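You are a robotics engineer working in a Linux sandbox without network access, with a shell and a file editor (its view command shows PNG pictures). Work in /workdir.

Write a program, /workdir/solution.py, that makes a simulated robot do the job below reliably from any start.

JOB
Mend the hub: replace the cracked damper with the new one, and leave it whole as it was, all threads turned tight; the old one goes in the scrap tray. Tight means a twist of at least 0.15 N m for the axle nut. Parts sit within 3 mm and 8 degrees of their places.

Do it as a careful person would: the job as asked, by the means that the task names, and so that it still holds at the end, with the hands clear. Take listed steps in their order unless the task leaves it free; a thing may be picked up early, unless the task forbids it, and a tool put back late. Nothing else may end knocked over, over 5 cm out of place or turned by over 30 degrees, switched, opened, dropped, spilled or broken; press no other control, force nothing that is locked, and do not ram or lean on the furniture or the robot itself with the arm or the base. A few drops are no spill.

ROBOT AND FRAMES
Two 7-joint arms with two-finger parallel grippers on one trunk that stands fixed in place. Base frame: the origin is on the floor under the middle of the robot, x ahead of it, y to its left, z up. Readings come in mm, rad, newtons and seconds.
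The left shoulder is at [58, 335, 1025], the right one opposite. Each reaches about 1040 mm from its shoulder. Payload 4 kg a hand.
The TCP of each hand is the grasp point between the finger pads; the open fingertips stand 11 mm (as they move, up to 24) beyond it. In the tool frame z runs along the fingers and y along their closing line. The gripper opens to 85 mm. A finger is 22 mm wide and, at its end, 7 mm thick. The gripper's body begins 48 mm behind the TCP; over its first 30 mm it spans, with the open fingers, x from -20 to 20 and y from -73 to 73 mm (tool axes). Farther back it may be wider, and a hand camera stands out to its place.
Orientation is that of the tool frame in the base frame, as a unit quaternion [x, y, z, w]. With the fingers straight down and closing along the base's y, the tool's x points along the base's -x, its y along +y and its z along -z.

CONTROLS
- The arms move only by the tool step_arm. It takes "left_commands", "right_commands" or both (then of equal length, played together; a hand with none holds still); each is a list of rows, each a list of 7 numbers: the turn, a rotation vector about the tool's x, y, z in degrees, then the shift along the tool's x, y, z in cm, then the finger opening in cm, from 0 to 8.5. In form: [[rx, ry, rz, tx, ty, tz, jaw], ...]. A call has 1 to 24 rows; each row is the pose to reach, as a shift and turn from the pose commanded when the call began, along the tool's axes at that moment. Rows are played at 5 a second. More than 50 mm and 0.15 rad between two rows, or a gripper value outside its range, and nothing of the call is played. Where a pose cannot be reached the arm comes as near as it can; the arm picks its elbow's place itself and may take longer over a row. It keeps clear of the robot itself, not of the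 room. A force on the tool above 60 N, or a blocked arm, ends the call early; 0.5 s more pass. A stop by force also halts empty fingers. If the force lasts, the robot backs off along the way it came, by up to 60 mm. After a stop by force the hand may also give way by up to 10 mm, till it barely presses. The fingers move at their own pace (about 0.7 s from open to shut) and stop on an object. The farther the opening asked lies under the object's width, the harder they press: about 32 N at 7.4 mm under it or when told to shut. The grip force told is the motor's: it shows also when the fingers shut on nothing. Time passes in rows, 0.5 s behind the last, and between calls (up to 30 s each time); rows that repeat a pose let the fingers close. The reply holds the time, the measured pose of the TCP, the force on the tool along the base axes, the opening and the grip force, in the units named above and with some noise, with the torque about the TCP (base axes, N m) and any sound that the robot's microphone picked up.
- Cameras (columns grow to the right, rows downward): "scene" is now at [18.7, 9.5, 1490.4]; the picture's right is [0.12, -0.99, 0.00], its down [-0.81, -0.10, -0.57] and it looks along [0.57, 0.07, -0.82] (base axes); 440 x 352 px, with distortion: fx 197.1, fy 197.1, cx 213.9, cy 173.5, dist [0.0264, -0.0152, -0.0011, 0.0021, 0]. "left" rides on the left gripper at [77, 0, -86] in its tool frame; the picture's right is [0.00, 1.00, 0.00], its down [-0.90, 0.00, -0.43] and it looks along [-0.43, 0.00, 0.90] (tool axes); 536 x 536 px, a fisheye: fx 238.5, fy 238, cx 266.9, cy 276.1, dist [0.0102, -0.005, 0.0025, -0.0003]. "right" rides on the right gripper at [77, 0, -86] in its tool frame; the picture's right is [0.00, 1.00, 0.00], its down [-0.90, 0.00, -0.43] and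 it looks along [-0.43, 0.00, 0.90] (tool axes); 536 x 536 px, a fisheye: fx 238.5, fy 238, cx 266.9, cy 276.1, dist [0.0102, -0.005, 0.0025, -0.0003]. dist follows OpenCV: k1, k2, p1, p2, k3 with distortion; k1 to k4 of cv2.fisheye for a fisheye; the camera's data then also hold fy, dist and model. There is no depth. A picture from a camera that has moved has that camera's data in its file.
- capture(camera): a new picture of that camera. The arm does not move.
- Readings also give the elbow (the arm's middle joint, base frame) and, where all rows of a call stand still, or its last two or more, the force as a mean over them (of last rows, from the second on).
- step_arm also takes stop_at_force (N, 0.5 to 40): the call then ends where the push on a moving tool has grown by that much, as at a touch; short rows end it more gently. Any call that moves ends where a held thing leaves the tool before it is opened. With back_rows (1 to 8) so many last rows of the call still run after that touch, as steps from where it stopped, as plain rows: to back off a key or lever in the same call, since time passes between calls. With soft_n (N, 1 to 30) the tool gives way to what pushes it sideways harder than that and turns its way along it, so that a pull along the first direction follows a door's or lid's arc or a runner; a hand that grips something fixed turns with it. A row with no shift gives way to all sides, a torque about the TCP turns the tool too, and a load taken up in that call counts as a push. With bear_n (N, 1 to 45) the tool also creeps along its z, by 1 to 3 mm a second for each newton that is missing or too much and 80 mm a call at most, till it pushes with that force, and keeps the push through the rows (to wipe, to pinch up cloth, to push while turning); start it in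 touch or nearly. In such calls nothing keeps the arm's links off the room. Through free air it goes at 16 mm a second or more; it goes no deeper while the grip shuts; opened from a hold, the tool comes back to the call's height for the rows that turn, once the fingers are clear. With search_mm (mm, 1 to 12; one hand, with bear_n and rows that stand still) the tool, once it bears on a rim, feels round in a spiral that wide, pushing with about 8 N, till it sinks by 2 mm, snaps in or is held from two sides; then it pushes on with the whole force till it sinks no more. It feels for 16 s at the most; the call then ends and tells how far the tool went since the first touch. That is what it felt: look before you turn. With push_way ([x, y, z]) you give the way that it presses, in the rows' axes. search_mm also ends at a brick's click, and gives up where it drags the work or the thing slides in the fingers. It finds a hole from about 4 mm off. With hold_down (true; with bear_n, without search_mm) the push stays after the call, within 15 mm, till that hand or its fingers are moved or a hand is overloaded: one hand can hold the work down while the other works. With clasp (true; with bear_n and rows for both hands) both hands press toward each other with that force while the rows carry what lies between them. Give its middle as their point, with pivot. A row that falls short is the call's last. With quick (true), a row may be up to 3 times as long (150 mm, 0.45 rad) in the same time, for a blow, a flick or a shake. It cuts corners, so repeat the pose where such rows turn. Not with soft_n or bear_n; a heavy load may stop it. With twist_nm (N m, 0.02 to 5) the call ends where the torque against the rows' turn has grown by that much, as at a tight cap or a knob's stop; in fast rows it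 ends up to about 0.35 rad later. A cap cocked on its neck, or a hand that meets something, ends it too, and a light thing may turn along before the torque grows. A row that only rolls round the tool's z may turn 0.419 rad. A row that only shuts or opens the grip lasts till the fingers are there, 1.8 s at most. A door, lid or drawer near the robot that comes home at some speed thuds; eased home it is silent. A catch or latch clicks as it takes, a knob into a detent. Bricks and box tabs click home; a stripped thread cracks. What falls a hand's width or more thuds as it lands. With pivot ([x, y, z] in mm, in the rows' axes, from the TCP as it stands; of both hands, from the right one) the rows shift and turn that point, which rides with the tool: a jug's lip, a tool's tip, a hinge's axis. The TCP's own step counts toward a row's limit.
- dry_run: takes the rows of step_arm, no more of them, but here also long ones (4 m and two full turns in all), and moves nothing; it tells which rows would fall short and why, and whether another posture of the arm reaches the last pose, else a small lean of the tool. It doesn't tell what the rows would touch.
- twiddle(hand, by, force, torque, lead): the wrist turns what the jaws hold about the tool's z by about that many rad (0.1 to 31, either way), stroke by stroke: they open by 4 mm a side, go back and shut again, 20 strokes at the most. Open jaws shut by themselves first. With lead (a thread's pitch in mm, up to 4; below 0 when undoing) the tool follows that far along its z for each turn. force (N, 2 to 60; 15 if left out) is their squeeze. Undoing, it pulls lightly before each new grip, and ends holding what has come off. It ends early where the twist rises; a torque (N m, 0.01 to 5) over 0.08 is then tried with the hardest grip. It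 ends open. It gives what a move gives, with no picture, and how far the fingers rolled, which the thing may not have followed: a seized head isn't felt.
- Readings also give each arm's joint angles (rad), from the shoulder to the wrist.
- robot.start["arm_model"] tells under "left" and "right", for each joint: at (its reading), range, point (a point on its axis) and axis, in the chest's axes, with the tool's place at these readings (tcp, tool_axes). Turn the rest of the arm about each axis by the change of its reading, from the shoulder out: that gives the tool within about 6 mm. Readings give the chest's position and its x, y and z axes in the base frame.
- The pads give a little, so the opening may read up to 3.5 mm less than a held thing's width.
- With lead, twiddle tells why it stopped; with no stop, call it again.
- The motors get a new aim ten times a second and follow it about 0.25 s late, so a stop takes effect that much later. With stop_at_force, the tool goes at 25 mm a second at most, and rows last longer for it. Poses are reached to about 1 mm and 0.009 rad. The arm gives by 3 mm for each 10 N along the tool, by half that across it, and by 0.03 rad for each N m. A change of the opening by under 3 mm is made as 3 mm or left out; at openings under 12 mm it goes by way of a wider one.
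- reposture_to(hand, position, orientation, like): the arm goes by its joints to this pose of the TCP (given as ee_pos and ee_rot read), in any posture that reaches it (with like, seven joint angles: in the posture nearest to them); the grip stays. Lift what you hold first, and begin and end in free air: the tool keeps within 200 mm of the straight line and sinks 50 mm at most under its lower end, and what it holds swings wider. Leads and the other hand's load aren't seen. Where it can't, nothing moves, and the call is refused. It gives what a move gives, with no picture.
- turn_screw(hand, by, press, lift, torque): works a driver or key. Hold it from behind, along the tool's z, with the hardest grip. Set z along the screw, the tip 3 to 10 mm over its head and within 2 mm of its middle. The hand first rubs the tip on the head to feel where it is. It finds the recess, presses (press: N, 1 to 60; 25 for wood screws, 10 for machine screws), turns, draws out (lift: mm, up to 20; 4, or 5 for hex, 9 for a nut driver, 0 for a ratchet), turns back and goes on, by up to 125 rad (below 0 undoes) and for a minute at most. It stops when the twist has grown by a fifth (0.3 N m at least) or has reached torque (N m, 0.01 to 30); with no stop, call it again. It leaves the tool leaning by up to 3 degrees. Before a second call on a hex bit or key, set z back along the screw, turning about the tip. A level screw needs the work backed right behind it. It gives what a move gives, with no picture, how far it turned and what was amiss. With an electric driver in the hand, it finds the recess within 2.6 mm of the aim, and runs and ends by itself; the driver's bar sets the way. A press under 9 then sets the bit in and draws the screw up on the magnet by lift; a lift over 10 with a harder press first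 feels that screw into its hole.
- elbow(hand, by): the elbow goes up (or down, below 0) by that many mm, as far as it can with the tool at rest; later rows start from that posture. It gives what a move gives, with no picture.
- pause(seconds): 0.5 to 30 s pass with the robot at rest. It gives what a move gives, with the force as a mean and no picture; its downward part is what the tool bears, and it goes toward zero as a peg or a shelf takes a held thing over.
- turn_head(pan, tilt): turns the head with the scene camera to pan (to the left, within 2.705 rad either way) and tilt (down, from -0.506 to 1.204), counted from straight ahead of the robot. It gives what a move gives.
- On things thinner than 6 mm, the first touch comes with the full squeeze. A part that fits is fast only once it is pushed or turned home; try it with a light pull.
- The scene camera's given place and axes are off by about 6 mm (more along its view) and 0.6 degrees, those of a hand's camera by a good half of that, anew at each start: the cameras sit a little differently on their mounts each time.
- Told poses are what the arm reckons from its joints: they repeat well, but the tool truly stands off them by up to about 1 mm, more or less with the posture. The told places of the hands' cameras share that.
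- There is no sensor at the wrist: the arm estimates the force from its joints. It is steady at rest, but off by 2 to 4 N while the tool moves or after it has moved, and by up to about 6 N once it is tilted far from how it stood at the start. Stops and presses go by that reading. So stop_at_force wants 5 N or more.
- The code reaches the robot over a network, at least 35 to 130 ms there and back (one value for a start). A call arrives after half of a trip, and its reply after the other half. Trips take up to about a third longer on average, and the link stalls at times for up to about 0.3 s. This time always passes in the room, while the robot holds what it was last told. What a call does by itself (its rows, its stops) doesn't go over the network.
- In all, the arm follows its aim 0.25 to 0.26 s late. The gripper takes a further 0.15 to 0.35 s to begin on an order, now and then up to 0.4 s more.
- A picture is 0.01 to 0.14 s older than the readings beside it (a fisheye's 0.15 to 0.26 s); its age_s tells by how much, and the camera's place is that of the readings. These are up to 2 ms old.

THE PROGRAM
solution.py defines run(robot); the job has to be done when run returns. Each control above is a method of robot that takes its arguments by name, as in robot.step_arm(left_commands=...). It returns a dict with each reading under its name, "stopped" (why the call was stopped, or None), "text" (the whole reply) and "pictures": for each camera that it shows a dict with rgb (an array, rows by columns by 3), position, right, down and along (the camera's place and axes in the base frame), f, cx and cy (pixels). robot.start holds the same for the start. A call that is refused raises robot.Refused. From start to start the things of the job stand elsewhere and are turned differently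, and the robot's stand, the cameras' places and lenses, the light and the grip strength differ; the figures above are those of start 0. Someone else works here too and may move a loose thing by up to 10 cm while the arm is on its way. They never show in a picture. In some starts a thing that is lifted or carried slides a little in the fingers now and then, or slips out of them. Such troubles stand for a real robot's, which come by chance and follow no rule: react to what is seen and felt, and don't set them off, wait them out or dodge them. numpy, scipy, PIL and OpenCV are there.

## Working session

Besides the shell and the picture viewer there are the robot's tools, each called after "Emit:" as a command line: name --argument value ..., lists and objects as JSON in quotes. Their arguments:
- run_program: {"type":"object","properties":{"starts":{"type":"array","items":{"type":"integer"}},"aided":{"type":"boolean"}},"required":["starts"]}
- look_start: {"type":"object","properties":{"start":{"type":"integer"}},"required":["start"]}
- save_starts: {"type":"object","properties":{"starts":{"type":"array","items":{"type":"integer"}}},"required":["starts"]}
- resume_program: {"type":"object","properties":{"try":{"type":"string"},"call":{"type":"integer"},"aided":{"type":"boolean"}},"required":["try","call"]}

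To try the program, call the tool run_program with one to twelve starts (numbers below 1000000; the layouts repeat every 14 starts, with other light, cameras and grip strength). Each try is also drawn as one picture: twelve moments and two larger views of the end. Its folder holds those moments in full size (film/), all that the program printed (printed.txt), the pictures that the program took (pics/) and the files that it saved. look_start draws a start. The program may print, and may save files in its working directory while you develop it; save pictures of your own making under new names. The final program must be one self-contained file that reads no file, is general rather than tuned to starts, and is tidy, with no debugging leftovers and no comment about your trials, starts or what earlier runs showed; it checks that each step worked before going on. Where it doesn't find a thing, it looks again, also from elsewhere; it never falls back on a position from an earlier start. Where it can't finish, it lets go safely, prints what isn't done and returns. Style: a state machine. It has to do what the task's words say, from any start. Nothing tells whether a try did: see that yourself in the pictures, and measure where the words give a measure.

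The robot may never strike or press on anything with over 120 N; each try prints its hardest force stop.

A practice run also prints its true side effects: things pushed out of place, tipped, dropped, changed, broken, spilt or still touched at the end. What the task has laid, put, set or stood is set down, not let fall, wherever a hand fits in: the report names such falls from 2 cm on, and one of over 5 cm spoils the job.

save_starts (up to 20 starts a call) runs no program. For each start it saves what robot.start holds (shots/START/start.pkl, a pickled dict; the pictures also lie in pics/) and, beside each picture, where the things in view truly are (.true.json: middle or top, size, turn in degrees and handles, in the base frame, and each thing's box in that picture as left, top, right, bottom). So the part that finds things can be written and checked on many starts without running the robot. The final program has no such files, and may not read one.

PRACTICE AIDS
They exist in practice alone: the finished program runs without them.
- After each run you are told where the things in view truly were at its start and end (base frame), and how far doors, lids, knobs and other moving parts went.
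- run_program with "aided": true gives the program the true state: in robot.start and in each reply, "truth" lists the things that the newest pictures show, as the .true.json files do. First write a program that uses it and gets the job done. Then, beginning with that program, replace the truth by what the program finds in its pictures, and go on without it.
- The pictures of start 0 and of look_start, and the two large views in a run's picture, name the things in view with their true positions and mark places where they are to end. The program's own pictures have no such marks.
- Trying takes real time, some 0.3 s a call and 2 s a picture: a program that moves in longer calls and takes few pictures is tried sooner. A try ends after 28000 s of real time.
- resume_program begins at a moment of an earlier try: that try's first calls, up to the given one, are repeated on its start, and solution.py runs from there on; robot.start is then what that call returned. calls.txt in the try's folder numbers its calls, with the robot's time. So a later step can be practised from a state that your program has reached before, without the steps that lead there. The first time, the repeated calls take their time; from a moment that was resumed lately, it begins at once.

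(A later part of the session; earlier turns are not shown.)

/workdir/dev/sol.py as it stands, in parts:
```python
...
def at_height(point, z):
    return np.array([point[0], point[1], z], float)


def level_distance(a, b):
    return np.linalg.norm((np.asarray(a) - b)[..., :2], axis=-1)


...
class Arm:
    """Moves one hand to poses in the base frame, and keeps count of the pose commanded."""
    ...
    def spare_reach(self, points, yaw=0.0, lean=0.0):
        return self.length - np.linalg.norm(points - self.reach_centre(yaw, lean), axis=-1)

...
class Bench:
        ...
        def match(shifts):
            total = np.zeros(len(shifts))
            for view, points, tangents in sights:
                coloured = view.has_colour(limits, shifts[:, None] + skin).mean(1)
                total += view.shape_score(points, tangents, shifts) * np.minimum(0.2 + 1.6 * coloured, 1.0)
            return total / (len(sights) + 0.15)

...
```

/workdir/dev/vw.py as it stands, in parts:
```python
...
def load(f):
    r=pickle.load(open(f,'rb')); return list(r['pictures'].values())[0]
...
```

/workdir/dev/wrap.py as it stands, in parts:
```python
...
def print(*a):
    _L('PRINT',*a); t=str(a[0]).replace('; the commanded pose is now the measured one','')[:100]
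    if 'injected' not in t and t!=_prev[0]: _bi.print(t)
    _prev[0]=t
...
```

Emit:
run_program --starts '[138,324,306,254,323,335,260,301,226,275,321,319]' --aided false

```text
start 138: the program ran to its end; ended at 784 s after 221 calls; force stops 0; side effects: none; picture: runs/033_start138/film.png
truly, at the start (base frame, mm): damper middle [504.0, -54.0, 752.0], turned 29.0 degrees; sprocket carrier middle [592.0, 94.0, 809.0], turned -45.0 degrees; dust shield middle [592.0, 94.0, 835.0], turned -45.0 degrees; axle spacer middle [592.0, 94.0, 850.0], turned -45.0 degrees; axle nut middle [592.0, 94.0, 866.0], turned -45.0 degrees; scrap tray top [423.0, 50.0, 744.0], turned 26.0 degrees; scrap tray middle [423.0, 50.0, 753.0], turned 26.0 degrees; leaflet middle [737.0, 223.0, 873.0], turned -43.0 degrees
truly, at the end (base frame, mm): sprocket carrier middle [591.0, 94.0, 809.0], turned -46.0 degrees; dust shield middle [592.0, 94.0, 835.0], turned -45.0 degrees; axle spacer middle [592.0, 94.0, 850.0], turned -46.0 degrees; axle nut middle [592.0, 94.0, 866.0], turned 105.0 degrees; cracked damper middle [425.0, 52.0, 756.0], turned -108.0 degrees; scrap tray top [424.0, 50.0, 744.0], turned 26.0 degrees
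The hub is mended.
calls 221 real 367 surveys 0 rescues 0 drags 0

start 324: the program ran to its end; ended at 985 s after 310 calls; force stops 0; side effects: none; picture: runs/033_start324/film.png
truly, at the start (base frame, mm): damper middle [600.0, -24.0, 752.0], turned 86.0 degrees; sprocket carrier middle [663.0, 94.0, 809.0], turned -45.0 degrees; dust shield middle [663.0, 94.0, 835.0], turned -45.0 degrees; axle nut middle [663.0, 94.0, 866.0], turned -45.0 degrees; scrap tray top [516.0, 58.0, 744.0], turned 133.0 degrees; scrap tray middle [516.0, 58.0, 753.0], turned 133.0 degrees
truly, at the end (base frame, mm): sprocket carrier middle [663.0, 94.0, 809.0], turned -46.0 degrees; dust shield middle [663.0, 94.0, 835.0], turned -47.0 degrees; axle spacer middle [663.0, 94.0, 850.0], turned 169.0 degrees; axle nut middle [663.0, 94.0, 866.0], turned 151.0 degrees; cracked damper middle [518.0, 56.0, 756.0], turned -3.0 degrees; scrap tray top [517.0, 57.0, 744.0], turned 133.0 degrees
park: stopped in row 24 (left hand): the held thing left the tool
fit: stopped in row 4 (left hand): the held thing left the tool
The hub is mended.
calls 310 real 467 surveys 3 rescues 1 drags 0

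start 306: the program ran to its end; ended at 777 s after 221 calls; force stops 0; side effects: none; picture: runs/033_start306/film.png
truly, at the start (base frame, mm): damper middle [504.0, -54.0, 752.0], turned 29.0 degrees; sprocket carrier middle [592.0, 94.0, 809.0], turned -45.0 degrees; dust shield middle [592.0, 94.0, 835.0], turned -45.0 degrees; axle spacer middle [592.0, 94.0, 850.0], turned -45.0 degrees; axle nut middle [592.0, 94.0, 866.0], turned -45.0 degrees; scrap tray top [423.0, 50.0, 744.0], turned 26.0 degrees; leaflet middle [737.0, 223.0, 873.0], turned -43.0 degrees; scrap tray middle [423.0, 50.0, 753.0], turned 26.0 degrees
truly, at the end (base frame, mm): sprocket carrier middle [592.0, 94.0, 809.0], turned -45.0 degrees; dust shield middle [592.0, 93.0, 835.0], turned -45.0 degrees; axle spacer middle [592.0, 94.0, 850.0], turned -45.0 degrees; axle nut middle [592.0, 94.0, 866.0], turned 104.0 degrees; cracked damper middle [424.0, 53.0, 756.0], turned -110.0 degrees; scrap tray top [424.0, 50.0, 744.0], turned 26.0 degrees
The hub is mended.
calls 221 real 360 surveys 0 rescues 0 drags 0

start 254: the program ran to its end; ended at 789 s after 222 calls; force stops 0; side effects: none; picture: runs/033_start254/film.png
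truly, at the start (base frame, mm): damper middle [600.0, -24.0, 752.0], turned 86.0 degrees; sprocket carrier middle [663.0, 94.0, 809.0], turned -45.0 degrees; dust shield middle [663.0, 94.0, 835.0], turned -45.0 degrees; axle spacer middle [663.0, 94.0, 850.0], turned -45.0 degrees; axle nut middle [663.0, 94.0, 866.0], turned -45.0 degrees; scrap tray top [516.0, 58.0, 744.0], turned 133.0 degrees; scrap tray middle [516.0, 58.0, 753.0], turned 133.0 degrees
truly, at the end (base frame, mm): sprocket carrier middle [662.0, 94.0, 809.0], turned -46.0 degrees; dust shield middle [663.0, 94.0, 835.0], turned -45.0 degrees; axle spacer middle [663.0, 94.0, 850.0], turned -45.0 degrees; axle nut middle [663.0, 94.0, 866.0], turned 102.0 degrees; cracked damper middle [516.0, 57.0, 756.0], turned -2.0 degrees; scrap tray top [517.0, 57.0, 744.0], turned 133.0 degrees
The hub is mended.
calls 222 real 358 surveys 0 rescues 0 drags 0

start 323: the program ran to its end; ended at 808 s after 223 calls; force stops 0; side effects: none; picture: runs/033_start323/film.png
truly, at the start (base frame, mm): damper middle [558.0, 145.0, 752.0], turned -80.0 degrees; sprocket carrier middle [663.0, 23.0, 809.0], turned -45.0 degrees; dust shield middle [663.0, 23.0, 835.0], turned -45.0 degrees; axle nut middle [663.0, 23.0, 866.0], turned -45.0 degrees; scrap tray top [513.0, -18.0, 744.0], turned 65.0 degrees; scrap tray middle [513.0, -18.0, 753.0], turned 65.0 degrees
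truly, at the end (base frame, mm): sprocket carrier middle [663.0, 24.0, 809.0], turned -45.0 degrees; dust shield middle [663.0, 23.0, 835.0], turned -45.0 degrees; axle spacer middle [662.0, 24.0, 850.0], turned -45.0 degrees; axle nut middle [663.0, 23.0, 866.0], turned -77.0 degrees; cracked damper middle [516.0, -18.0, 756.0], turned -72.0 degrees; scrap tray top [513.0, -20.0, 744.0], turned 65.0 degrees
The hub is mended.
calls 223 real 358 surveys 0 rescues 0 drags 0

start 335: the program ran to its end; ended at 757 s after 278 calls; force stops 0; side effects: none; picture: runs/033_start335/film.png
truly, at the start (base frame, mm): damper middle [487.0, -214.0, 752.0], turned 45.0 degrees; sprocket carrier middle [556.0, -12.0, 809.0], turned -45.0 degrees; dust shield middle [556.0, -12.0, 835.0], turned -45.0 degrees; axle spacer middle [556.0, -12.0, 850.0], turned -45.0 degrees; axle nut middle [556.0, -12.0, 866.0], turned -45.0 degrees; scrap tray top [400.0, -19.0, 744.0], turned 121.0 degrees; leaflet middle [698.0, 117.0, 873.0], turned -43.0 degrees; scrap tray middle [400.0, -19.0, 753.0], turned 121.0 degrees
truly, at the end (base frame, mm): damper middle [589.0, -12.0, 790.0], turned -45.0 degrees; damper middle [556.0, 21.0, 790.0], turned -45.0 degrees; damper middle [487.0, -214.0, 752.0], turned 45.0 degrees; damper middle [556.0, -45.0, 790.0], turned -45.0 degrees; sprocket carrier middle [705.0, -238.0, 761.0], turned 165.0 degrees; dust shield middle [672.0, -84.0, 745.0], turned -90.0 degrees; axle spacer middle [471.0, -107.0, 749.0], turned -75.0 degrees; axle nut middle [487.0, 91.0, 747.0], turned 15.0 degrees; cracked damper middle [523.0, -12.0, 790.0], turned -45.0 degrees; scrap tray top [400.0, -19.0, 744.0], turned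 121.0 degrees
park: stopped in row 8 (right hand): the held thing left the tool
survey: not found: sprocket carrier
Not done: the new damper is not fitted; the sprocket carrier is not fitted; the dust shield is not f
calls 278 real 406 surveys 2 rescues 0 drags 0

start 260: the program ran to its end; ended at 837 s after 237 calls; force stops 0; side effects: none; picture: runs/033_start260/film.png
truly, at the start (base frame, mm): damper middle [680.0, -176.0, 752.0], turned 65.0 degrees; sprocket carrier middle [592.0, -48.0, 809.0], turned -45.0 degrees; dust shield middle [592.0, -48.0, 835.0], turned -45.0 degrees; axle spacer middle [592.0, -48.0, 850.0], turned -45.0 degrees; axle nut middle [592.0, -48.0, 866.0], turned -45.0 degrees; scrap tray top [463.0, -108.0, 744.0], turned 166.0 degrees; scrap tray middle [463.0, -108.0, 753.0], turned 166.0 degrees; leaflet middle [751.0, 84.0, 873.0], turned -47.0 degrees
truly, at the end (base frame, mm): damper middle [559.0, -47.0, 790.0], turned 35.0 degrees; sprocket carrier middle [592.0, -48.0, 809.0], turned -45.0 degrees; dust shield middle [592.0, -47.0, 835.0], turned -45.0 degrees; axle spacer middle [592.0, -47.0, 850.0], turned -47.0 degrees; axle nut middle [592.0, -48.0, 866.0], turned -75.0 degrees; cracked damper middle [465.0, -108.0, 756.0], turned 31.0 degrees; scrap tray top [463.0, -108.0, 744.0], turned 166.0 degrees
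The hub is mended.
calls 237 real 396 surveys 1 rescues 0 drags 0

start 301: the program ran to its end; ended at 853 s after 240 calls; force stops 0; side effects: none; picture: runs/033_start301/film.png
truly, at the start (base frame, mm): damper middle [576.0, -25.0, 752.0], turned -105.0 degrees; sprocket carrier middle [698.0, -83.0, 809.0], turned -45.0 degrees; dust shield middle [698.0, -83.0, 835.0], turned -45.0 degrees; axle spacer middle [698.0, -83.0, 850.0], turned -45.0 degrees; axle nut middle [698.0, -83.0, 866.0], turned -45.0 degrees; scrap tray top [615.0, -216.0, 744.0], turned -4.0 degrees
truly, at the end (base frame, mm): damper middle [665.0, -82.0, 790.0], turned -135.0 degrees; sprocket carrier middle [698.0, -82.0, 809.0], turned -45.0 degrees; dust shield middle [698.0, -83.0, 835.0], turned -60.0 degrees; axle spacer middle [698.0, -83.0, 850.0], turned -45.0 degrees; axle nut middle [698.0, -83.0, 866.0], turned -74.0 degrees; cracked damper middle [619.0, -216.0, 756.0], turned 39.0 degrees; scrap tray top [618.0, -216.0, 744.0], turned -4.0 degrees
fetch: the jaws did not shut on the dust shield
The hub is mended.
calls 240 real 390 surveys 1 rescues 0 drags 0

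start 226: the program ran to its end; ended at 802 s after 230 calls; force stops 0; side effects: none; picture: runs/033_start226/film.png
truly, at the start (base frame, mm): damper middle [600.0, -24.0, 752.0], turned 86.0 degrees; sprocket carrier middle [663.0, 94.0, 809.0], turned -45.0 degrees; dust shield middle [663.0, 94.0, 835.0], turned -45.0 degrees; axle spacer middle [663.0, 94.0, 850.0], turned -45.0 degrees; axle nut middle [663.0, 94.0, 866.0], turned -45.0 degrees; scrap tray top [516.0, 58.0, 744.0], turned 133.0 degrees; scrap tray middle [516.0, 58.0, 753.0], turned 133.0 degrees
truly, at the end (base frame, mm): sprocket carrier middle [663.0, 94.0, 809.0], turned -44.0 degrees; dust shield middle [663.0, 94.0, 835.0], turned -60.0 degrees; axle spacer middle [662.0, 94.0, 850.0], turned -45.0 degrees; axle nut middle [663.0, 94.0, 866.0], turned 105.0 degrees; cracked damper middle [520.0, 56.0, 756.0], turned -3.0 degrees; scrap tray top [517.0, 57.0, 744.0], turned 133.0 degrees
park: stopped in row 5 (left hand): the held thing left the tool
The hub is mended.
calls 230 real 365 surveys 1 rescues 0 drags 0

start 275: the program ran to its end; ended at 976 s after 312 calls; force stops 0; side effects: none; picture: runs/033_start275/film.png
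truly, at the start (base frame, mm): damper middle [571.0, -177.0, 752.0], turned -154.0 degrees; sprocket carrier middle [627.0, -12.0, 809.0], turned -45.0 degrees; dust shield middle [627.0, -12.0, 835.0], turned -45.0 degrees; scrap tray top [486.0, -82.0, 744.0], turned -9.0 degrees; scrap tray middle [486.0, -82.0, 753.0], turned -9.0 degrees; leaflet middle [784.0, 122.0, 873.0], turned -45.0 degrees
truly, at the end (base frame, mm): damper middle [594.0, -12.0, 790.0], turned 176.0 degrees; damper middle [627.0, -45.0, 790.0], turned -45.0 degrees; sprocket carrier middle [627.0, -12.0, 809.0], turned -45.0 degrees; dust shield middle [628.0, -12.0, 835.0], turned -45.0 degrees; axle spacer middle [628.0, -12.0, 850.0], turned -34.0 degrees; axle nut middle [627.0, -12.0, 866.0], turned -73.0 degrees; cracked damper middle [486.0, -80.0, 756.0], turned 36.0 degrees; scrap tray top [486.0, -81.0, 744.0], turned -9.0 degrees
survey: stopped in row 13 (right hand): the held thing left the tool
The hub is mended.
calls 312 real 474 surveys 8 rescues 0 drags 0

start 321: the program ran to its end; ended at 793 s after 221 calls; force stops 0; side effects: none; picture: runs/033_start321/film.png
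truly, at the start (base frame, mm): damper middle [487.0, -214.0, 752.0], turned 45.0 degrees; sprocket carrier middle [556.0, -12.0, 809.0], turned -45.0 degrees; dust shield middle [556.0, -12.0, 835.0], turned -45.0 degrees; axle spacer middle [556.0, -12.0, 850.0], turned -45.0 degrees; axle nut middle [556.0, -12.0, 866.0], turned -45.0 degrees; scrap tray top [400.0, -19.0, 744.0], turned 121.0 degrees; leaflet middle [698.0, 117.0, 873.0], turned -43.0 degrees; scrap tray middle [400.0, -19.0, 753.0], turned 121.0 degrees
truly, at the end (base frame, mm): damper middle [523.0, -12.0, 790.0], turned 13.0 degrees; sprocket carrier middle [557.0, -12.0, 809.0], turned -45.0 degrees; dust shield middle [557.0, -12.0, 835.0], turned -45.0 degrees; axle spacer middle [557.0, -12.0, 850.0], turned -52.0 degrees; axle nut middle [556.0, -12.0, 866.0], turned -73.0 degrees; cracked damper middle [400.0, -19.0, 756.0], turned -19.0 degrees; scrap tray top [401.0, -18.0, 744.0], turned 121.0 degrees
The hub is mended.
calls 221 real 371 surveys 0 rescues 0 drags 0

start 319: the program ran to its end; ended at 815 s after 247 calls; force stops 0; side effects: none; picture: runs/033_start319/film.png
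truly, at the start (base frame, mm): damper middle [468.0, 411.0, 752.0], turned 50.0 degrees; sprocket carrier middle [452.0, 585.0, 809.0], turned 0.0 degrees; dust shield middle [452.0, 585.0, 835.0], turned 0.0 degrees; axle spacer middle [452.0, 585.0, 850.0], turned 0.0 degrees; axle nut middle [452.0, 585.0, 866.0], turned 0.0 degrees; scrap tray top [326.0, 495.0, 744.0], turned 15.0 degrees; scrap tray middle [326.0, 495.0, 753.0], turned 15.0 degrees; leaflet middle [473.0, 794.0, 873.0], turned 0.0 degrees
truly, at the end (base frame, mm): sprocket carrier middle [452.0, 585.0, 809.0], turned 0.0 degrees; dust shield middle [452.0, 585.0, 835.0], turned 0.0 degrees; axle spacer middle [451.0, 585.0, 850.0], turned 0.0 degrees; axle nut middle [452.0, 585.0, 866.0], turned 91.0 degrees; cracked damper middle [328.0, 497.0, 756.0], turned 60.0 degrees; scrap tray top [326.0, 495.0, 744.0], turned 15.0 degrees; scrap tray middle [326.0, 495.0, 753.0], turned 15.0 degrees
fetch: stopped in row 5 (left hand): the held thing left the tool
The hub is mended.
calls 247 real 384 surveys 1 rescues 0 drags 0
```

```bash
cd /workdir; cat dev/lg.py; grep -n -v "capture\|step_arm" runs/033_start335/log.txt | sed -n '/take_off sprocket/,$p' | cut -c1-260 | head -70
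```

```text
import sys,re,ast
# lg.py run start [from-marker-count] [lines] [name]: compact log from the n-th INJECT on
f=f'/workdir/runs/{sys.argv[1]}_start{sys.argv[2]}/log.txt'; k=sys.argv[3] if len(sys.argv)>3 else '1'; N=int(sys.argv[4]) if len(sys.argv)>4 else 40
full=len(sys.argv)>5
L=open(f).read().split('\n')
i=[n for n,l in enumerate(L) if l.startswith('INJECT')][int(k)-1] if k.isdigit() else next(n for n,l in enumerate(L) if k in l)-6
name=None; out=[]; last=None
for n,l in enumerate(L):
    m=re.match(r'INJECT (\D+) \d|== \w+ (\D+) \d',l)
    if m: name=(m[1] or m[2]).strip().replace('new ','')
    if n<i: continue
    m=re.match(r'(\d+) capture (.*)',l)
    if m:
        t=[x[1:] for x in ast.literal_eval(m[2]) if x[0]==name]
        if t and t!=last: out.append(f'{m[1]} truth {t}'); last=t
    elif re.match(r'\d+ ',l):
        if full: out.append(l[:200])
    elif 'find_tray -> True' not in l and 'parking_spot' not in l: out.append(l[:250])
print('\n'.join(out[:N]))
114:== take_off sprocket carrier 68
122:   . find_tray  -> True 0.1s
126:   . feel_down (835.10) -> 834.90 0.0s
129:   . lift (sprocket carrier) -> None 0.0s
130:== park sprocket carrier 80
131:   . parking_spot (sprocket carrier, ()) -> [ 575.1 -173.9  739.8] 0.0s
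133:PRINT park: stopped in row 8 (right hand): the held thing left the tool; the commanded pose is now the measured one
134:== recover sprocket carrier 81
137:== survey sprocket carrier 83
144:   . find_tray  -> True 0.1s
145:   . guesses  -> () 4.5s
152:   . find_tray  -> True 0.2s
153:   . guesses  -> (<sprocket carrier [ 703.6 -222.8  772.8] to 0 tilt 0 s 0.22>, <sprocket carrier [ 677.5 -222.6  772.8] to 0 tilt 0 s 0.16>) 2.3s
160:   . second look <sprocket carrier [ 712.6 -216.3  772.8] to 0 tilt 0 s 0.15>
167:   . second look <sprocket carrier [ 681.5 -226.1  772.8] to 0 tilt 0 s 0.12>
174:   . find_tray  -> True 0.1s
175:   . guesses  -> (<sprocket carrier [ 702.8 -235.8  772.8] to 0 tilt 0 s 0.17>, <sprocket carrier [610.5   3.6 850.3] to 86 tilt 45 s 0.16>) 2.3s
182:   . second look <sprocket carrier [ 710.8 -235.8  772.8] to 0 tilt 0 s 0.15>
189:   . second look <sprocket carrier [613.    1.1 859.3] to -45 tilt 24 s 0.06>
196:   . find_tray  -> True 0.2s
197:   . guesses  -> (<sprocket carrier [592.5  10.6 850.8] to 81 tilt 45 s 0.16>) 2.1s
204:   . second look <sprocket carrier [584.5   8.1 856.8] to 158 tilt 32 s 0.06>
211:   . find_tray  -> True 0.1s
212:   . guesses  -> (<sprocket carrier [ 701.9 -235.6  772.8] to 0 tilt 0 s 0.18>, <sprocket carrier [ 709.8 -211.8  772.8] to 0 tilt 0 s 0.17>, <sprocket carrier [ 708.1 -252.1  772.8] to 0 tilt 0 s 0.17>) 3.2s
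219:   . second look <sprocket carrier [ 708.4 -235.1  772.8] to 0 tilt 0 s 0.16>
226:   . second look <sprocket carrier [ 713.8 -217.3  772.8] to 0 tilt 0 s 0.15>
233:   . second look <sprocket carrier [ 704.1 -245.1  772.8] to 0 tilt 0 s 0.14>
240:   . find_tray  -> True 0.2s
241:   . guesses  -> (<sprocket carrier [ 709.5 -207.   772.8] to 0 tilt 0 s 0.24>) 2.7s
248:   . second look <sprocket carrier [ 713.  -218.   772.8] to 0 tilt 0 s 0.15>
249:PRINT survey: not found: sprocket carrier
250:== recover sprocket carrier 173
252:== survey sprocket carrier 174
259:   . find_tray  -> True 0.1s
260:   . guesses  -> (<sprocket carrier [ 713.6 -216.   772.8] to 0 tilt 0 s 0.20>, <sprocket carrier [ 702.4 -229.1  772.8] to 0 tilt 0 s 0.19>, <sprocket carrier [ 693.6 -215.6  772.8] to 0 tilt 0 s 0.16>) 2.4s
267:   . second look <sprocket carrier [ 714.6 -224.   772.8] to 0 tilt 0 s 0.15>
274:   . second look <sprocket carrier [ 709.9 -236.6  772.8] to 0 tilt 0 s 0.15>
281:   . second look <sprocket carrier [ 702.1 -223.6  772.8] to 0 tilt 0 s 0.13>
288:   . find_tray  -> True 0.1s
289:   . guesses  -> (<sprocket carrier [ 705.8 -216.2  772.8] to 0 tilt 0 s 0.21>, <sprocket carrier [ 677.7 -227.8  772.8] to 0 tilt 0 s 0.18>) 2.5s
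296:   . second look <sprocket carrier [ 711.8 -216.2  772.8] to 0 tilt 0 s 0.14>
303:   . second look <sprocket carrier [ 683.2 -233.8  772.8] to 0 tilt 0 s 0.13>
310:   . find_tray  -> True 0.1s
311:   . guesses  -> (<sprocket carrier [ 702.6 -231.9  772.8] to 0 tilt 0 s 0.17>, <sprocket carrier [6.075e+02 1.000e-01 8.518e+02] to 98 tilt 48 s 0.16>, <sprocket carrier [ 716.3 -223.8  772.8] to 0 tilt 0 s 0.15>) 2.2s
318:   . second look <sprocket carrier [ 710.1 -234.4  772.8] to 0 tilt 0 s 0.16>
325:   . second look <sprocket carrier [614.    4.6 849.8] to 145 tilt 27 s 0.05>
332:   . second look <sprocket carrier [ 714.3 -218.3  772.8] to 0 tilt 0 s 0.15>
339:   . find_tray  -> True 0.2s
340:   . guesses  -> () 2.9s
347:   . find_tray  -> True 0.1s
348:   . guesses  -> (<sprocket carrier [ 706.4 -228.6  772.8] to 0 tilt 0 s 0.19>, <sprocket carrier [ 703.1 -252.1  772.8] to 0 tilt 0 s 0.18>, <sprocket carrier [ 708.1 -212.   772.8] to 0 tilt 0 s 0.18>) 3.0s
355:   . second look <sprocket carrier [ 709.4 -235.6  772.8] to 0 tilt 0 s 0.16>
362:   . second look <sprocket carrier [ 705.1 -246.1  772.8] to 0 tilt 0 s 0.14>
369:   . second look <sprocket carrier [ 713.1 -217.   772.8] to 0 tilt 0 s 0.14>
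376:   . find_tray  -> True 0.1s
377:   . guesses  -> () 1.9s
378:PRINT survey: not found: sprocket carrier
379:== leave sprocket carrier 276
382:PRINT Not done: the new damper is not fitted; the sprocket carrier is not fitted; the dust shield is not fitted; the axle spacer is not fitted; the axle nut is not fitted; the nut is not tightened; the cracked damper is not in the tray.
```

View /workdir/runs/033_start335/film.png

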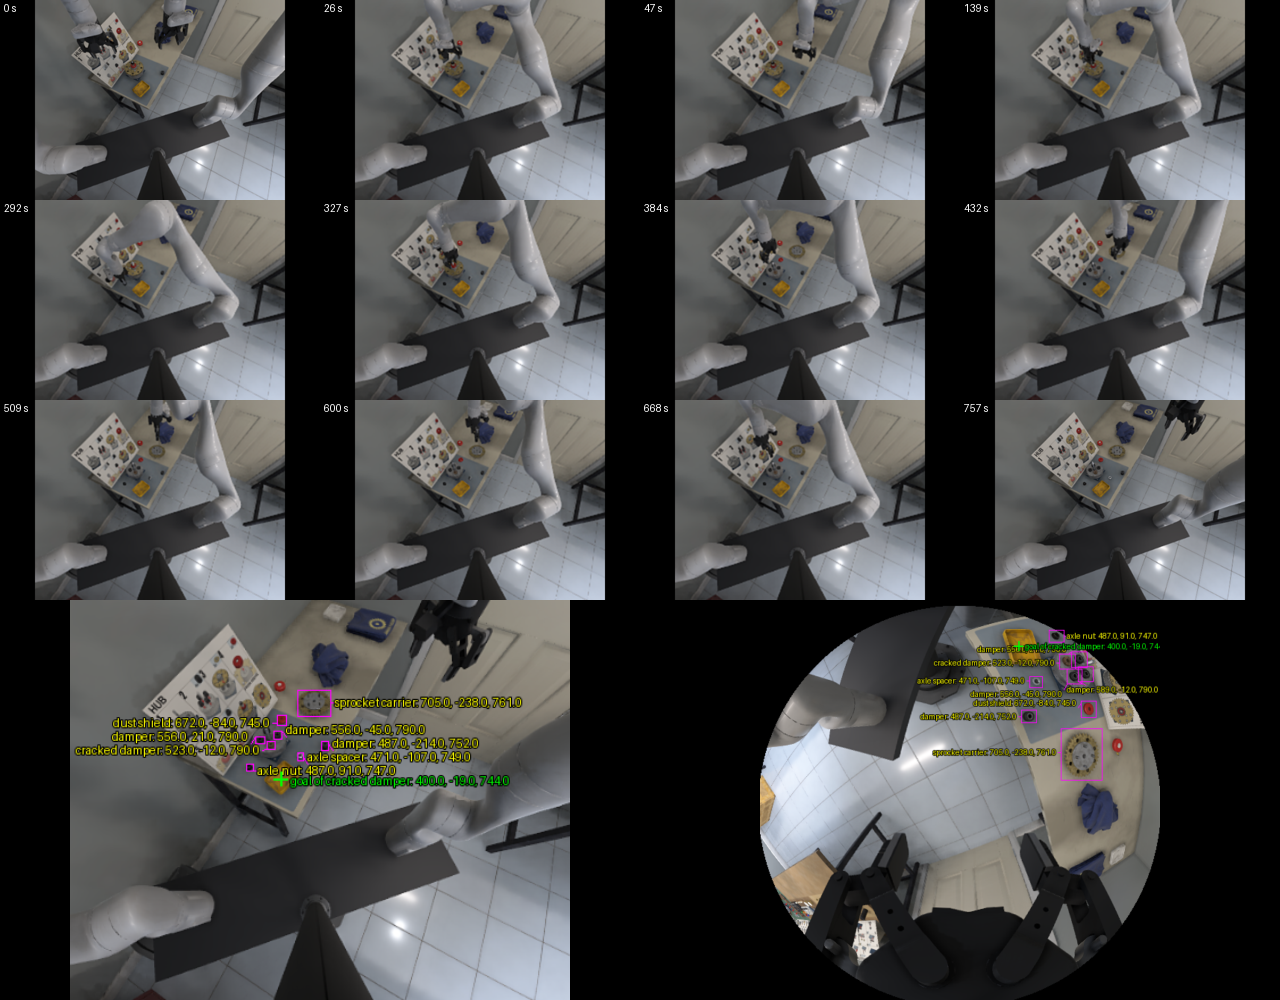

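```bash
cd /workdir; sed -n '127,136p' runs/033_start335/log.txt | cut -c1-300; echo; grep -v "capture\|step_arm\|find_tray\|feel_down\|twiddle" runs/033_start275/log.txt | cut -c1-210 | sed -n '1,110p'
```

```text
79 step_arm right 370.7 [558.3, -11.2, 835.7] F [1.4, 1.7, 3.3] Tz 0.02 w 45.9 31.7 j [-0.14, 1.23, 0.13, 1.05, 0.13] el 1299.0 []
80 step_arm right 372.2 [557.8, -11.4, 849.6] F [2.9, 4.0, -6.5] Tz 0.07 w 45.9 32.0 j [-0.15, 1.22, 0.12, 1.09, 0.13] el 1304.1 []
   . lift (sprocket carrier) -> None 0.0s
== park sprocket carrier 80
   . parking_spot (sprocket carrier, ()) -> [ 575.1 -173.9  739.8] 0.0s
81 step_arm right 374.5 [557.6, -12.3, 938.7] F [-1.1, -1.2, 1.8] Tz -0.07 w 33.9 1.4 j [-0.16, 1.09, 0.11, 1.3, 0.15] el 1331.0 ['stopped in row 8 (right hand): the held thing left the tool; the commanded pose is now the measured one']
PRINT park: stopped in row 8 (right hand): the held thing left the tool; the commanded pose is now the measured one
== recover sprocket carrier 81
82 step_arm right 375.9 [557.7, -12.3, 938.7] F [-1.0, -1.2, 1.5] Tz -0.07 w 59.9 0.1 j [-0.16, 1.09, 0.11, 1.3, 0.15] el 1331.0 []
83 step_arm right 376.6 [557.7, -12.3, 938.7] F [-1.0, -1.1, 1.7] Tz -0.08 w 59.9 0.0 j [-0.16, 1.09, 0.11, 1.3, 0.15] el 1331.0 []

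== find_hub  0
2 reposture_to right 10.9 [353.8, -387.6, 1150.1] F [2.8, 2.8, 0.8] Tz 0.02 w 85.2 0.0 j [-0.24, 1.56, -0.01, 1.61, 0.04] el 1445.0 []
== measure_hub  4
   . calibrate  -> ([ 6.930e-01 -1.767e+00  8.580e-01 -5.000e-03  0.000e+00  1.000e-03], [626.3 -12.3 808.2], -0.06, 0.15) 0.0s
   . calibrate  -> ([ 6.930e-01  4.500e-02 -2.932e+00 -5.000e-03  0.000e+00  1.000e-03], [626.3 -12.3 812.4], -0.06, 0.14) 0.1s
   . guesses  -> (<new damper [ 570.5 -176.3  751.9] to 0 tilt 0 s 0.50>, <new damper [374.3  35.2 753.9] to 143 tilt 90 s 0.25>, <new damper [397.3  59.6 753.9] to 120 tilt 90 s 0.25>, <new damper [349.6  18.6
   . second look <new damper [ 571.  -176.8  751.9] to 0 tilt 0 s 0.49>
   . note (<new damper [ 571.  -176.8  751.9] to 0 tilt 0 s 0.49>) -> None 0.0s
== undo_nut axle nut 20
   . lift (axle nut) -> None 0.0s
== park axle nut 29
   . parking_spot (sprocket carrier, ()) -> [477.9  62.8 739.9] 0.0s
   . parking_spot (axle nut, (([477.9  62.8 739.9], 71))) -> [ 636.8 -146.   739.9] 0.0s
   . see_standing (V, axle nut, [ 636.8 -146.   739.9], 8.00) -> <axle nut [ 637.6 -146.4  747.4] to 0 tilt 0 s 0.40> 0.0s
   . note (<axle nut [ 637.6 -146.4  747.4] to 0 tilt 0 s 0.40>) -> None 0.0s
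   . set_down ([ 636.8 -146.   739.9]) -> V 0.0s
== take_off axle spacer 37
   . lift (axle spacer) -> None 0.0s
== park axle spacer 43
   . parking_spot (sprocket carrier, ()) -> [477.9  62.8 739.9] 0.0s
   . parking_spot (axle spacer, (([477.9  62.8 739.9], 71))) -> [ 700.4 -117.8  739.9] 0.0s
   . set_down ([ 700.4 -117.8  739.9]) -> None 0.0s
== survey axle spacer 49
== park axle spacer 56
   . parking_spot (sprocket carrier, (([ 700.4 -117.8  739.9], 10.00))) -> [477.9  62.8 739.9] 0.0s
   . parking_spot (axle spacer, (([ 700.4 -117.8  739.9], 10.00), ([477.9  62.8 739.9], 71))) -> [576.9 105.1 739.9] 0.0s
   . set_down ([576.9 105.1 739.9]) -> None 0.0s
== survey axle spacer 62
== park axle spacer 69
   . parking_spot (sprocket carrier, (([ 700.4 -117.8  739.9], 10.00), ([576.9 105.1 739.9], 10.00))) -> [477.9  62.8 739.9] 0.0s
   . parking_spot (axle spacer, (([ 700.4 -117.8  739.9], 10.00), ([576.9 105.1 739.9], 10.00), ([477.9  62.8 739.9], 71))) -> [385.9 -22.  739.9] 0.0s
   . set_down ([385.9 -22.  739.9]) -> None 0.0s
== survey axle spacer 75
== park axle spacer 82
   . parking_spot (sprocket carrier, (([ 700.4 -117.8  739.9], 10.00), ([576.9 105.1 739.9], 10.00), ([385.9 -22.  739.9], 10.00))) -> [477.9  62.8 739.9] 0.0s
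   . parking_spot (axle spacer, (([ 700.4 -117.8  739.9], 10.00), ([576.9 105.1 739.9], 10.00), ([385.9 -22.  739.9], 10.00), ([477.9  62.8 739.9], 71))) -> [ 597.8 -241.4  739.9] 0.0s
   . set_down ([ 597.8 -241.4  739.9]) -> None 0.0s
== survey axle spacer 88
== park axle spacer 95
   . parking_spot (sprocket carrier, (([ 700.4 -117.8  739.9], 10.00), ([576.9 105.1 739.9], 10.00), ([385.9 -22.  739.9], 10.00), ([ 597.8 -241.4  739.9], 10.00))) -> [477.9  62.8 739.9] 0.0s
   . parking_spot (axle spacer, (([ 700.4 -117.8  739.9], 10.00), ([576.9 105.1 739.9], 10.00), ([385.9 -22.  739.9], 10.00), ([ 597.8 -241.4  739.9], 10.00), ([477.9  62.8 739.9], 71))) -> [ 636.7 -216.7  739.
   . set_down ([ 636.7 -216.7  739.9]) -> None 0.0s
== survey axle spacer 101
== park axle spacer 108
   . parking_spot (sprocket carrier, (([ 700.4 -117.8  739.9], 10.00), ([576.9 105.1 739.9], 10.00), ([385.9 -22.  739.9], 10.00), ([ 597.8 -241.4  739.9], 10.00), ([ 636.7 -216.7  739.9], 10.00))) -> [477.9  6
   . parking_spot (axle spacer, (([ 700.4 -117.8  739.9], 10.00), ([576.9 105.1 739.9], 10.00), ([385.9 -22.  739.9], 10.00), ([ 597.8 -241.4  739.9], 10.00), ([ 636.7 -216.7  739.9], 10.00))) -> [728.7 -82.4 7
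   . set_down ([728.7 -82.4 739.9]) -> None 0.0s
== survey axle spacer 114
== park axle spacer 122
   . parking_spot (sprocket carrier, (([ 700.4 -117.8  739.9], 10.00), ([576.9 105.1 739.9], 10.00), ([385.9 -22.  739.9], 10.00), ([ 597.8 -241.4  739.9], 10.00), ([ 636.7 -216.7  739.9], 10.00))) -> [477.9  6
   . parking_spot (axle spacer, (([ 700.4 -117.8  739.9], 10.00), ([576.9 105.1 739.9], 10.00), ([385.9 -22.  739.9], 10.00), ([ 597.8 -241.4  739.9], 10.00), ([ 636.7 -216.7  739.9], 10.00))) -> [552.2 137.  7
   . set_down ([552.2 137.  739.9]) -> None 0.0s
== survey axle spacer 128
PRINT survey: stopped in row 13 (right hand): the held thing left the tool; the commanded pose is now the measured one
== recover axle spacer 129
== survey axle spacer 132
   . guesses  -> (<axle spacer [550.6 137.2 749.2] to 0 tilt 0 s 0.47>, <axle spacer [669.8  41.7 823.9] to 26 tilt 90 s 0.25>, <axle spacer [336.8  -9.9 751.4] to 123 tilt 90 s 0.23>, <axle spacer [682.3  17.2
   . second look <axle spacer [550.1 137.7 749.2] to 0 tilt 0 s 0.47>
   . note (<axle spacer [550.1 137.7 749.2] to 0 tilt 0 s 0.47>) -> None 0.0s
== take_off dust shield 144
   . lift (dust shield) -> None 0.0s
== park dust shield 149
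   . parking_spot (sprocket carrier, (([ 700.4 -117.8  739.9], 10.00), ([576.9 105.1 739.9], 10.00), ([385.9 -22.  739.9], 10.00), ([ 597.8 -241.4  739.9], 10.00), ([ 636.7 -216.7  739.9], 10.00))) -> [477.9  6
   . parking_spot (dust shield, (([ 700.4 -117.8  739.9], 10.00), ([576.9 105.1 739.9], 10.00), ([385.9 -22.  739.9], 10.00), ([ 597.8 -241.4  739.9], 10.00), ([ 636.7 -216.7  739.9], 10.00))) -> [ 580.2 -117.6
   . see_standing (V, dust shield, [ 580.2 -117.6  739.9], 8.00) -> <dust shield [ 580.6 -118.2  743.4] to 0 tilt 0 s 0.48> 0.0s
   . note (<dust shield [ 580.6 -118.2  743.4] to 0 tilt 0 s 0.48>) -> None 0.0s
   . set_down ([ 580.2 -117.6  739.9]) -> V 0.0s
== take_off sprocket carrier 158
   . lift (sprocket carrier) -> None 0.0s
== park sprocket carrier 170
   . parking_spot (sprocket carrier, (([ 700.4 -117.8  739.9], 10.00), ([576.9 105.1 739.9], 10.00), ([385.9 -22.  739.9], 10.00), ([ 597.8 -241.4  739.9], 10.00), ([ 636.7 -216.7  739.9], 10.00))) -> [481.4  5
   . see_standing (V, sprocket carrier, [481.4  59.2 739.9], 8.00) -> <sprocket carrier [482.3  60.1 772.9] to 45 tilt 0 s 0.70> 0.0s
   . note (<sprocket carrier [482.3  60.1 772.9] to 45 tilt 0 s 0.70>) -> None 0.0s
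   . set_down ([481.4  59.2 739.9]) -> V 0.1s
== find_cracked cracked damper 179
== take_off cracked damper 182
   . lift (cracked damper) -> None 0.0s
== scrap cracked damper 187
   . see_standing (V, cracked damper, [485.8 -80.6 743.9], 8.00) -> <cracked damper [485.7 -80.1 755.9] to 0 tilt 0 s 0.48> 0.0s
   . note (<cracked damper [485.7 -80.1 755.9] to 0 tilt 0 s 0.48>) -> None 0.0s
   . set_down ([485.8 -80.6 743.9]) -> V 0.0s
   . tray_floor_shows  -> True 0.0s
== fetch new damper 196
   . see_standing (V, new damper, [ 571.  -176.8  739.9], 12.00) -> <new damper [ 570.1 -177.   751.9] to 0 tilt 0 s 0.51> 0.0s
   . note (<new damper [ 570.1 -177.   751.9] to 0 tilt 0 s 0.51>) -> None 0.0s
   . lift (new damper) -> None 0.0s
== fit new damper 204
== feel_seat new damper 212
== fetch sprocket carrier 217
   . see_standing (V, sprocket carrier, [482.3  60.1 739.9], 12.00) -> <sprocket carrier [481.8  60.1 772.9] to 45 tilt 0 s 0.71> 0.0s
   . note (<sprocket carrier [481.8  60.1 772.9] to 45 tilt 0 s 0.71>) -> None 0.0s
   . lift (sprocket carrier) -> None 0.0s
== fit sprocket carrier 226
   . see_carrier_held () -> ([-0.2 -0.9 -0.7], -0.33) 0.1s
== feel_seat sprocket carrier 235
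== fetch dust shield 240
   . see_standing (V, dust shield, [ 580.6 -118.2  739.9], 12.00) -> <dust shield [ 580.6 -118.3  743.4] to 0 tilt 0 s 0.49> 0.0s
   . note (<dust shield [ 580.6 -118.3  743.4] to 0 tilt 0 s 0.49>) -> None 0.0s
   . lift (dust shield) -> None 0.0s
== fit dust shield 248
== feel_seat dust shield 256
== fetch axle spacer 261
   . see_standing (V, axle spacer, [550.1 137.7 739.9], 12.00) -> <axle spacer [549.4 137.7 749.2] to 0 tilt 0 s 0.36> 0.0s
   . note (<axle spacer [549.4 137.7 749.2] to 0 tilt 0 s 0.36>) -> None 0.0s
   . lift (axle spacer) -> None 0.0s
== fit axle spacer 269
== feel_seat axle spacer 277
== fetch axle nut 282
   . see_standing (V, axle nut, [ 637.6 -146.4  739.9], 12.00) -> <axle nut [ 636.7 -146.1  747.4] to 0 tilt 0 s 0.40> 0.0s
   . note (<axle nut [ 636.7 -146.1  747.4] to 0 tilt 0 s 0.40>) -> None 0.0s
```

```bash
cd /workdir; sed -n '/== take_off axle spacer 37/,/== park axle spacer 56/p' runs/033_start275/log.txt | cut -c1-200; grep -B3 "set_down.*None" runs/033_start275/log.txt | grep feel_down | tr '\n' ' '; echo; echo; python3 - <<'E'
import glob,re,collections
H={'axle nut':27.5,'axle spacer':25.5,'dust shield':23.2,'sprocket carrier':47.3,'cracked damper':37.6,'new damper':37.6}
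out=collections.defaultdict(list)
for f in sorted(glob.glob('/workdir/runs/0[23][23]_start*/log.txt')):
    part=None; last=None; st=None
    for l in open(f):
        m=re.match(r'== (\w+) (\D+) \d',l)
        if m: st,part=m[1],m[2]
        m=re.match(r'\s+\. feel_down \(([\d.]+)\) -> ([\d.]+)',l)
        if m: last=(float(m[1]),float(m[2]))
        m=re.match(r'\s+\. set_down \(\[\s*(\S+)\s+(\S+)\s+([\d.]+)\s*\]\) -> (\w+)',l)
        if m:
            d=last[1]-float(m[3])-H[part]
            if abs(d)>1.5: out[f.split('/')[-2]].append((part,round(d,1),m[4]))
for k,v in out.items(): print(k,v)
E
```

```text
== take_off axle spacer 37
38 step_arm right 296.8 [637.1, -146.0, 916.1] F [0.1, 3.3, 1.6] Tz -0.01 w 38.0 0.1 j [-0.1, 1.05, 0.08, 1.28, 0.7] el 1314.1 []
39 step_arm right 298.5 [627.2, -11.8, 914.9] F [0.7, 2.5, 1.2] Tz 0.04 w 41.2 0.1 j [-0.04, 0.78, 0.03, 1.42, 0.26] el 1271.9 []
40 step_arm right 299.6 [626.5, -12.1, 887.3] F [-0.8, 1.4, 2.0] Tz 0.02 w 41.2 0.0 j [-0.04, 0.84, 0.03, 1.35, 0.26] el 1266.9 []
41 step_arm right 302.2 [626.4, -12.2, 864.9] F [-0.8, 1.1, 1.8] Tz 0.09 w 41.2 0.0 j [-0.04, 0.87, 0.03, 1.3, 0.26] el 1261.2 []
   . feel_down (865.80) -> 864.90 0.0s
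42 step_arm right 303.5 [626.4, -12.2, 864.9] F [-0.8, 1.1, 1.9] Tz 0.09 w 22.8 34.5 j [-0.04, 0.87, 0.03, 1.3, 0.26] el 1261.2 []
43 step_arm right 305.1 [626.8, -11.9, 884.9] F [-0.3, 1.8, 1.6] Tz -0.03 w 23.2 34.5 j [-0.04, 0.84, 0.03, 1.35, 0.26] el 1265.1 []
   . lift (axle spacer) -> None 0.0s
== park axle spacer 43
   . parking_spot (sprocket carrier, ()) -> [477.9  62.8 739.9] 0.0s
   . parking_spot (axle spacer, (([477.9  62.8 739.9], 71))) -> [ 700.4 -117.8  739.9] 0.0s
44 step_arm right 306.5 [627.0, -12.1, 911.3] F [-1.1, 1.9, 2.6] Tz 0.14 w 23.2 34.3 j [-0.04, 0.79, 0.03, 1.41, 0.26] el 1270.9 []
45 step_arm right 309.4 [700.3, -118.0, 813.2] F [-2.4, 1.2, 3.2] Tz 0.13 w 23.2 34.6 j [0.2, 0.79, -0.19, 1.27, -0.75] el 1217.0 []
46 step_arm right 310.4 [700.3, -117.9, 813.1] F [-1.4, 1.1, 2.4] Tz 0.08 w 23.2 34.7 j [0.2, 0.79, -0.19, 1.27, -0.76] el 1217.0 []
47 step_arm right 313.1 [700.2, -117.7, 776.5] F [-1.2, 1.5, 2.2] Tz 0.01 w 23.2 34.9 j [0.2, 0.82, -0.19, 1.2, -0.76] el 1201.0 []
   . feel_down (776.40) -> 776.50 0.0s
48 step_arm right 314.7 [700.5, -117.8, 775.9] F [-2.5, 1.5, 1.7] Tz 0.02 w 22.8 34.4 j [0.2, 0.82, -0.19, 1.2, -0.76] el 1200.0 ['stopped in row 5 (right hand): the force on the tool changed by as mu
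49 step_arm right 316.2 [700.8, -117.7, 775.9] F [-3.1, 0.9, 2.4] Tz 0.04 w 22.8 34.4 j [0.2, 0.81, -0.19, 1.2, -0.76] el 1200.0 ['stopped in row 5 (right hand): the force on the tool changed by as mu
   . feel_down (760.40) -> 775.90 0.0s
   . set_down ([ 700.4 -117.8  739.9]) -> None 0.0s
== survey axle spacer 49
50 step_arm right 319.5 [700.1, -117.3, 908.8] F [0.2, 3.1, 2.2] Tz 0.02 w 22.8 34.6 j [0.2, 0.62, -0.18, 1.5, -0.78] el 1241.9 []
51 step_arm right 321.9 [626.6, -12.4, 909.3] F [0.9, 2.2, 1.6] Tz 0.08 w 22.8 35.0 j [0.38, 0.8, -0.31, 1.43, -1.86] el 1266.0 []
52 capture []
53 step_arm right 325.9 [626.9, -12.0, 908.9] F [-0.5, 2.1, 2.0] Tz -0.01 w 22.8 34.3 j [0.01, 0.8, -0.0, 1.4, -0.15] el 1272.0 []
54 capture []
55 step_arm right 330.1 [626.4, -12.3, 909.0] F [1.2, 2.4, 0.2] Tz -0.01 w 22.8 34.9 j [-0.39, 0.8, 0.33, 1.42, 1.77] el 1263.9 []
56 capture []
   . find_tray  -> True 0.2s
== park axle spacer 56
   . feel_down (760.40) -> 775.90 0.0s    . feel_down (760.40) -> 775.70 0.0s    . feel_down (760.40) -> 775.70 0.0s    . feel_down (760.40) -> 775.80 0.0s    . feel_down (760.40) -> 775.60 0.0s    . feel_down (760.40) -> 775.50 0.0s    . feel_down (760.40) -> 776.80 0.0s 

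022_start112 [('sprocket carrier', 6.6, 'V')]
023_start127 [('axle nut', 2.6, 'V')]
033_start275 [('axle spacer', 10.5, 'None'), ('axle spacer', 10.3, 'None'), ('axle spacer', 10.3, 'None'), ('axle spacer', 10.4, 'None'), ('axle spacer', 10.2, 'None'), ('axle spacer', 10.1, 'None'), ('axle spacer', 11.4, 'None')]
```

```bash
cd /workdir; cat > /tmp/e.py <<'E'
import sys,pickle,types; sys.path.insert(0,'/workdir/dev')
from sol import *
R=pickle.load(open('/tmp/R.pkl','rb'))
for n in range(14):
    st=pickle.load(open(f'/workdir/shots/{n}/start.pkl','rb'))
    rob=types.SimpleNamespace(start=st)
    arms=[Arm(rob,h) for h in('left','right')]
    hub=R[n]['hub']; a,b=sorted(arms,key=lambda a:level_distance(hub,a.shoulder))
    print(n,hub[:2],a.hand,[round(float(a.spare_reach(at_height(hub,874+47.3+g))),1) for g in (12,18)],'other',round(float(b.spare_reach(at_height(hub,850))),0), a.shoulder.round(),round(a.length),round(a.tool_length))
E
python3 /tmp/e.py
```

```text
0 [627. -12.] right [44.0, 42.0] other 49.0 [  63. -334. 1025.] 729 310
1 [663.  23.] left [16.5, 14.6] other 14.0 [  60.  335. 1025.] 729 310
2 [663.  94.] left [42.7, 40.8] other -23.0 [  58.  335. 1025.] 729 310
3 [663. 165.] left [71.8, 69.8] other -65.0 [  64.  327. 1025.] 729 310
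4 [592. -48.] right [83.9, 81.8] other 60.0 [  56. -334. 1025.] 729 310
5 [627. -83.] right [78.5, 76.5] other 15.0 [  65. -328. 1025.] 729 310
6 [663. -48.] right [26.2, 24.3] other 2.0 [  60. -335. 1025.] 729 310
7 [698. -83.] right [7.9, 6.1] other -45.0 [  58. -335. 1025.] 729 310
8 [592. -48.] right [84.7, 82.6] other 62.0 [  58. -335. 1025.] 729 310
9 [627. -12.] right [39.9, 38.0] other 52.0 [  59. -335. 1025.] 729 310
10 [627. -12.] right [40.2, 38.3] other 51.0 [  59. -335. 1025.] 729 310
11 [452. 585.] left [215.3, 212.8] other -277.0 [  59.  335. 1025.] 729 310
12 [592.  94.] left [103.2, 101.1] other 32.0 [  56.  334. 1025.] 729 310
13 [556. -12.] right [96.4, 94.3] other 109.0 [  57. -335. 1025.] 729 310
```

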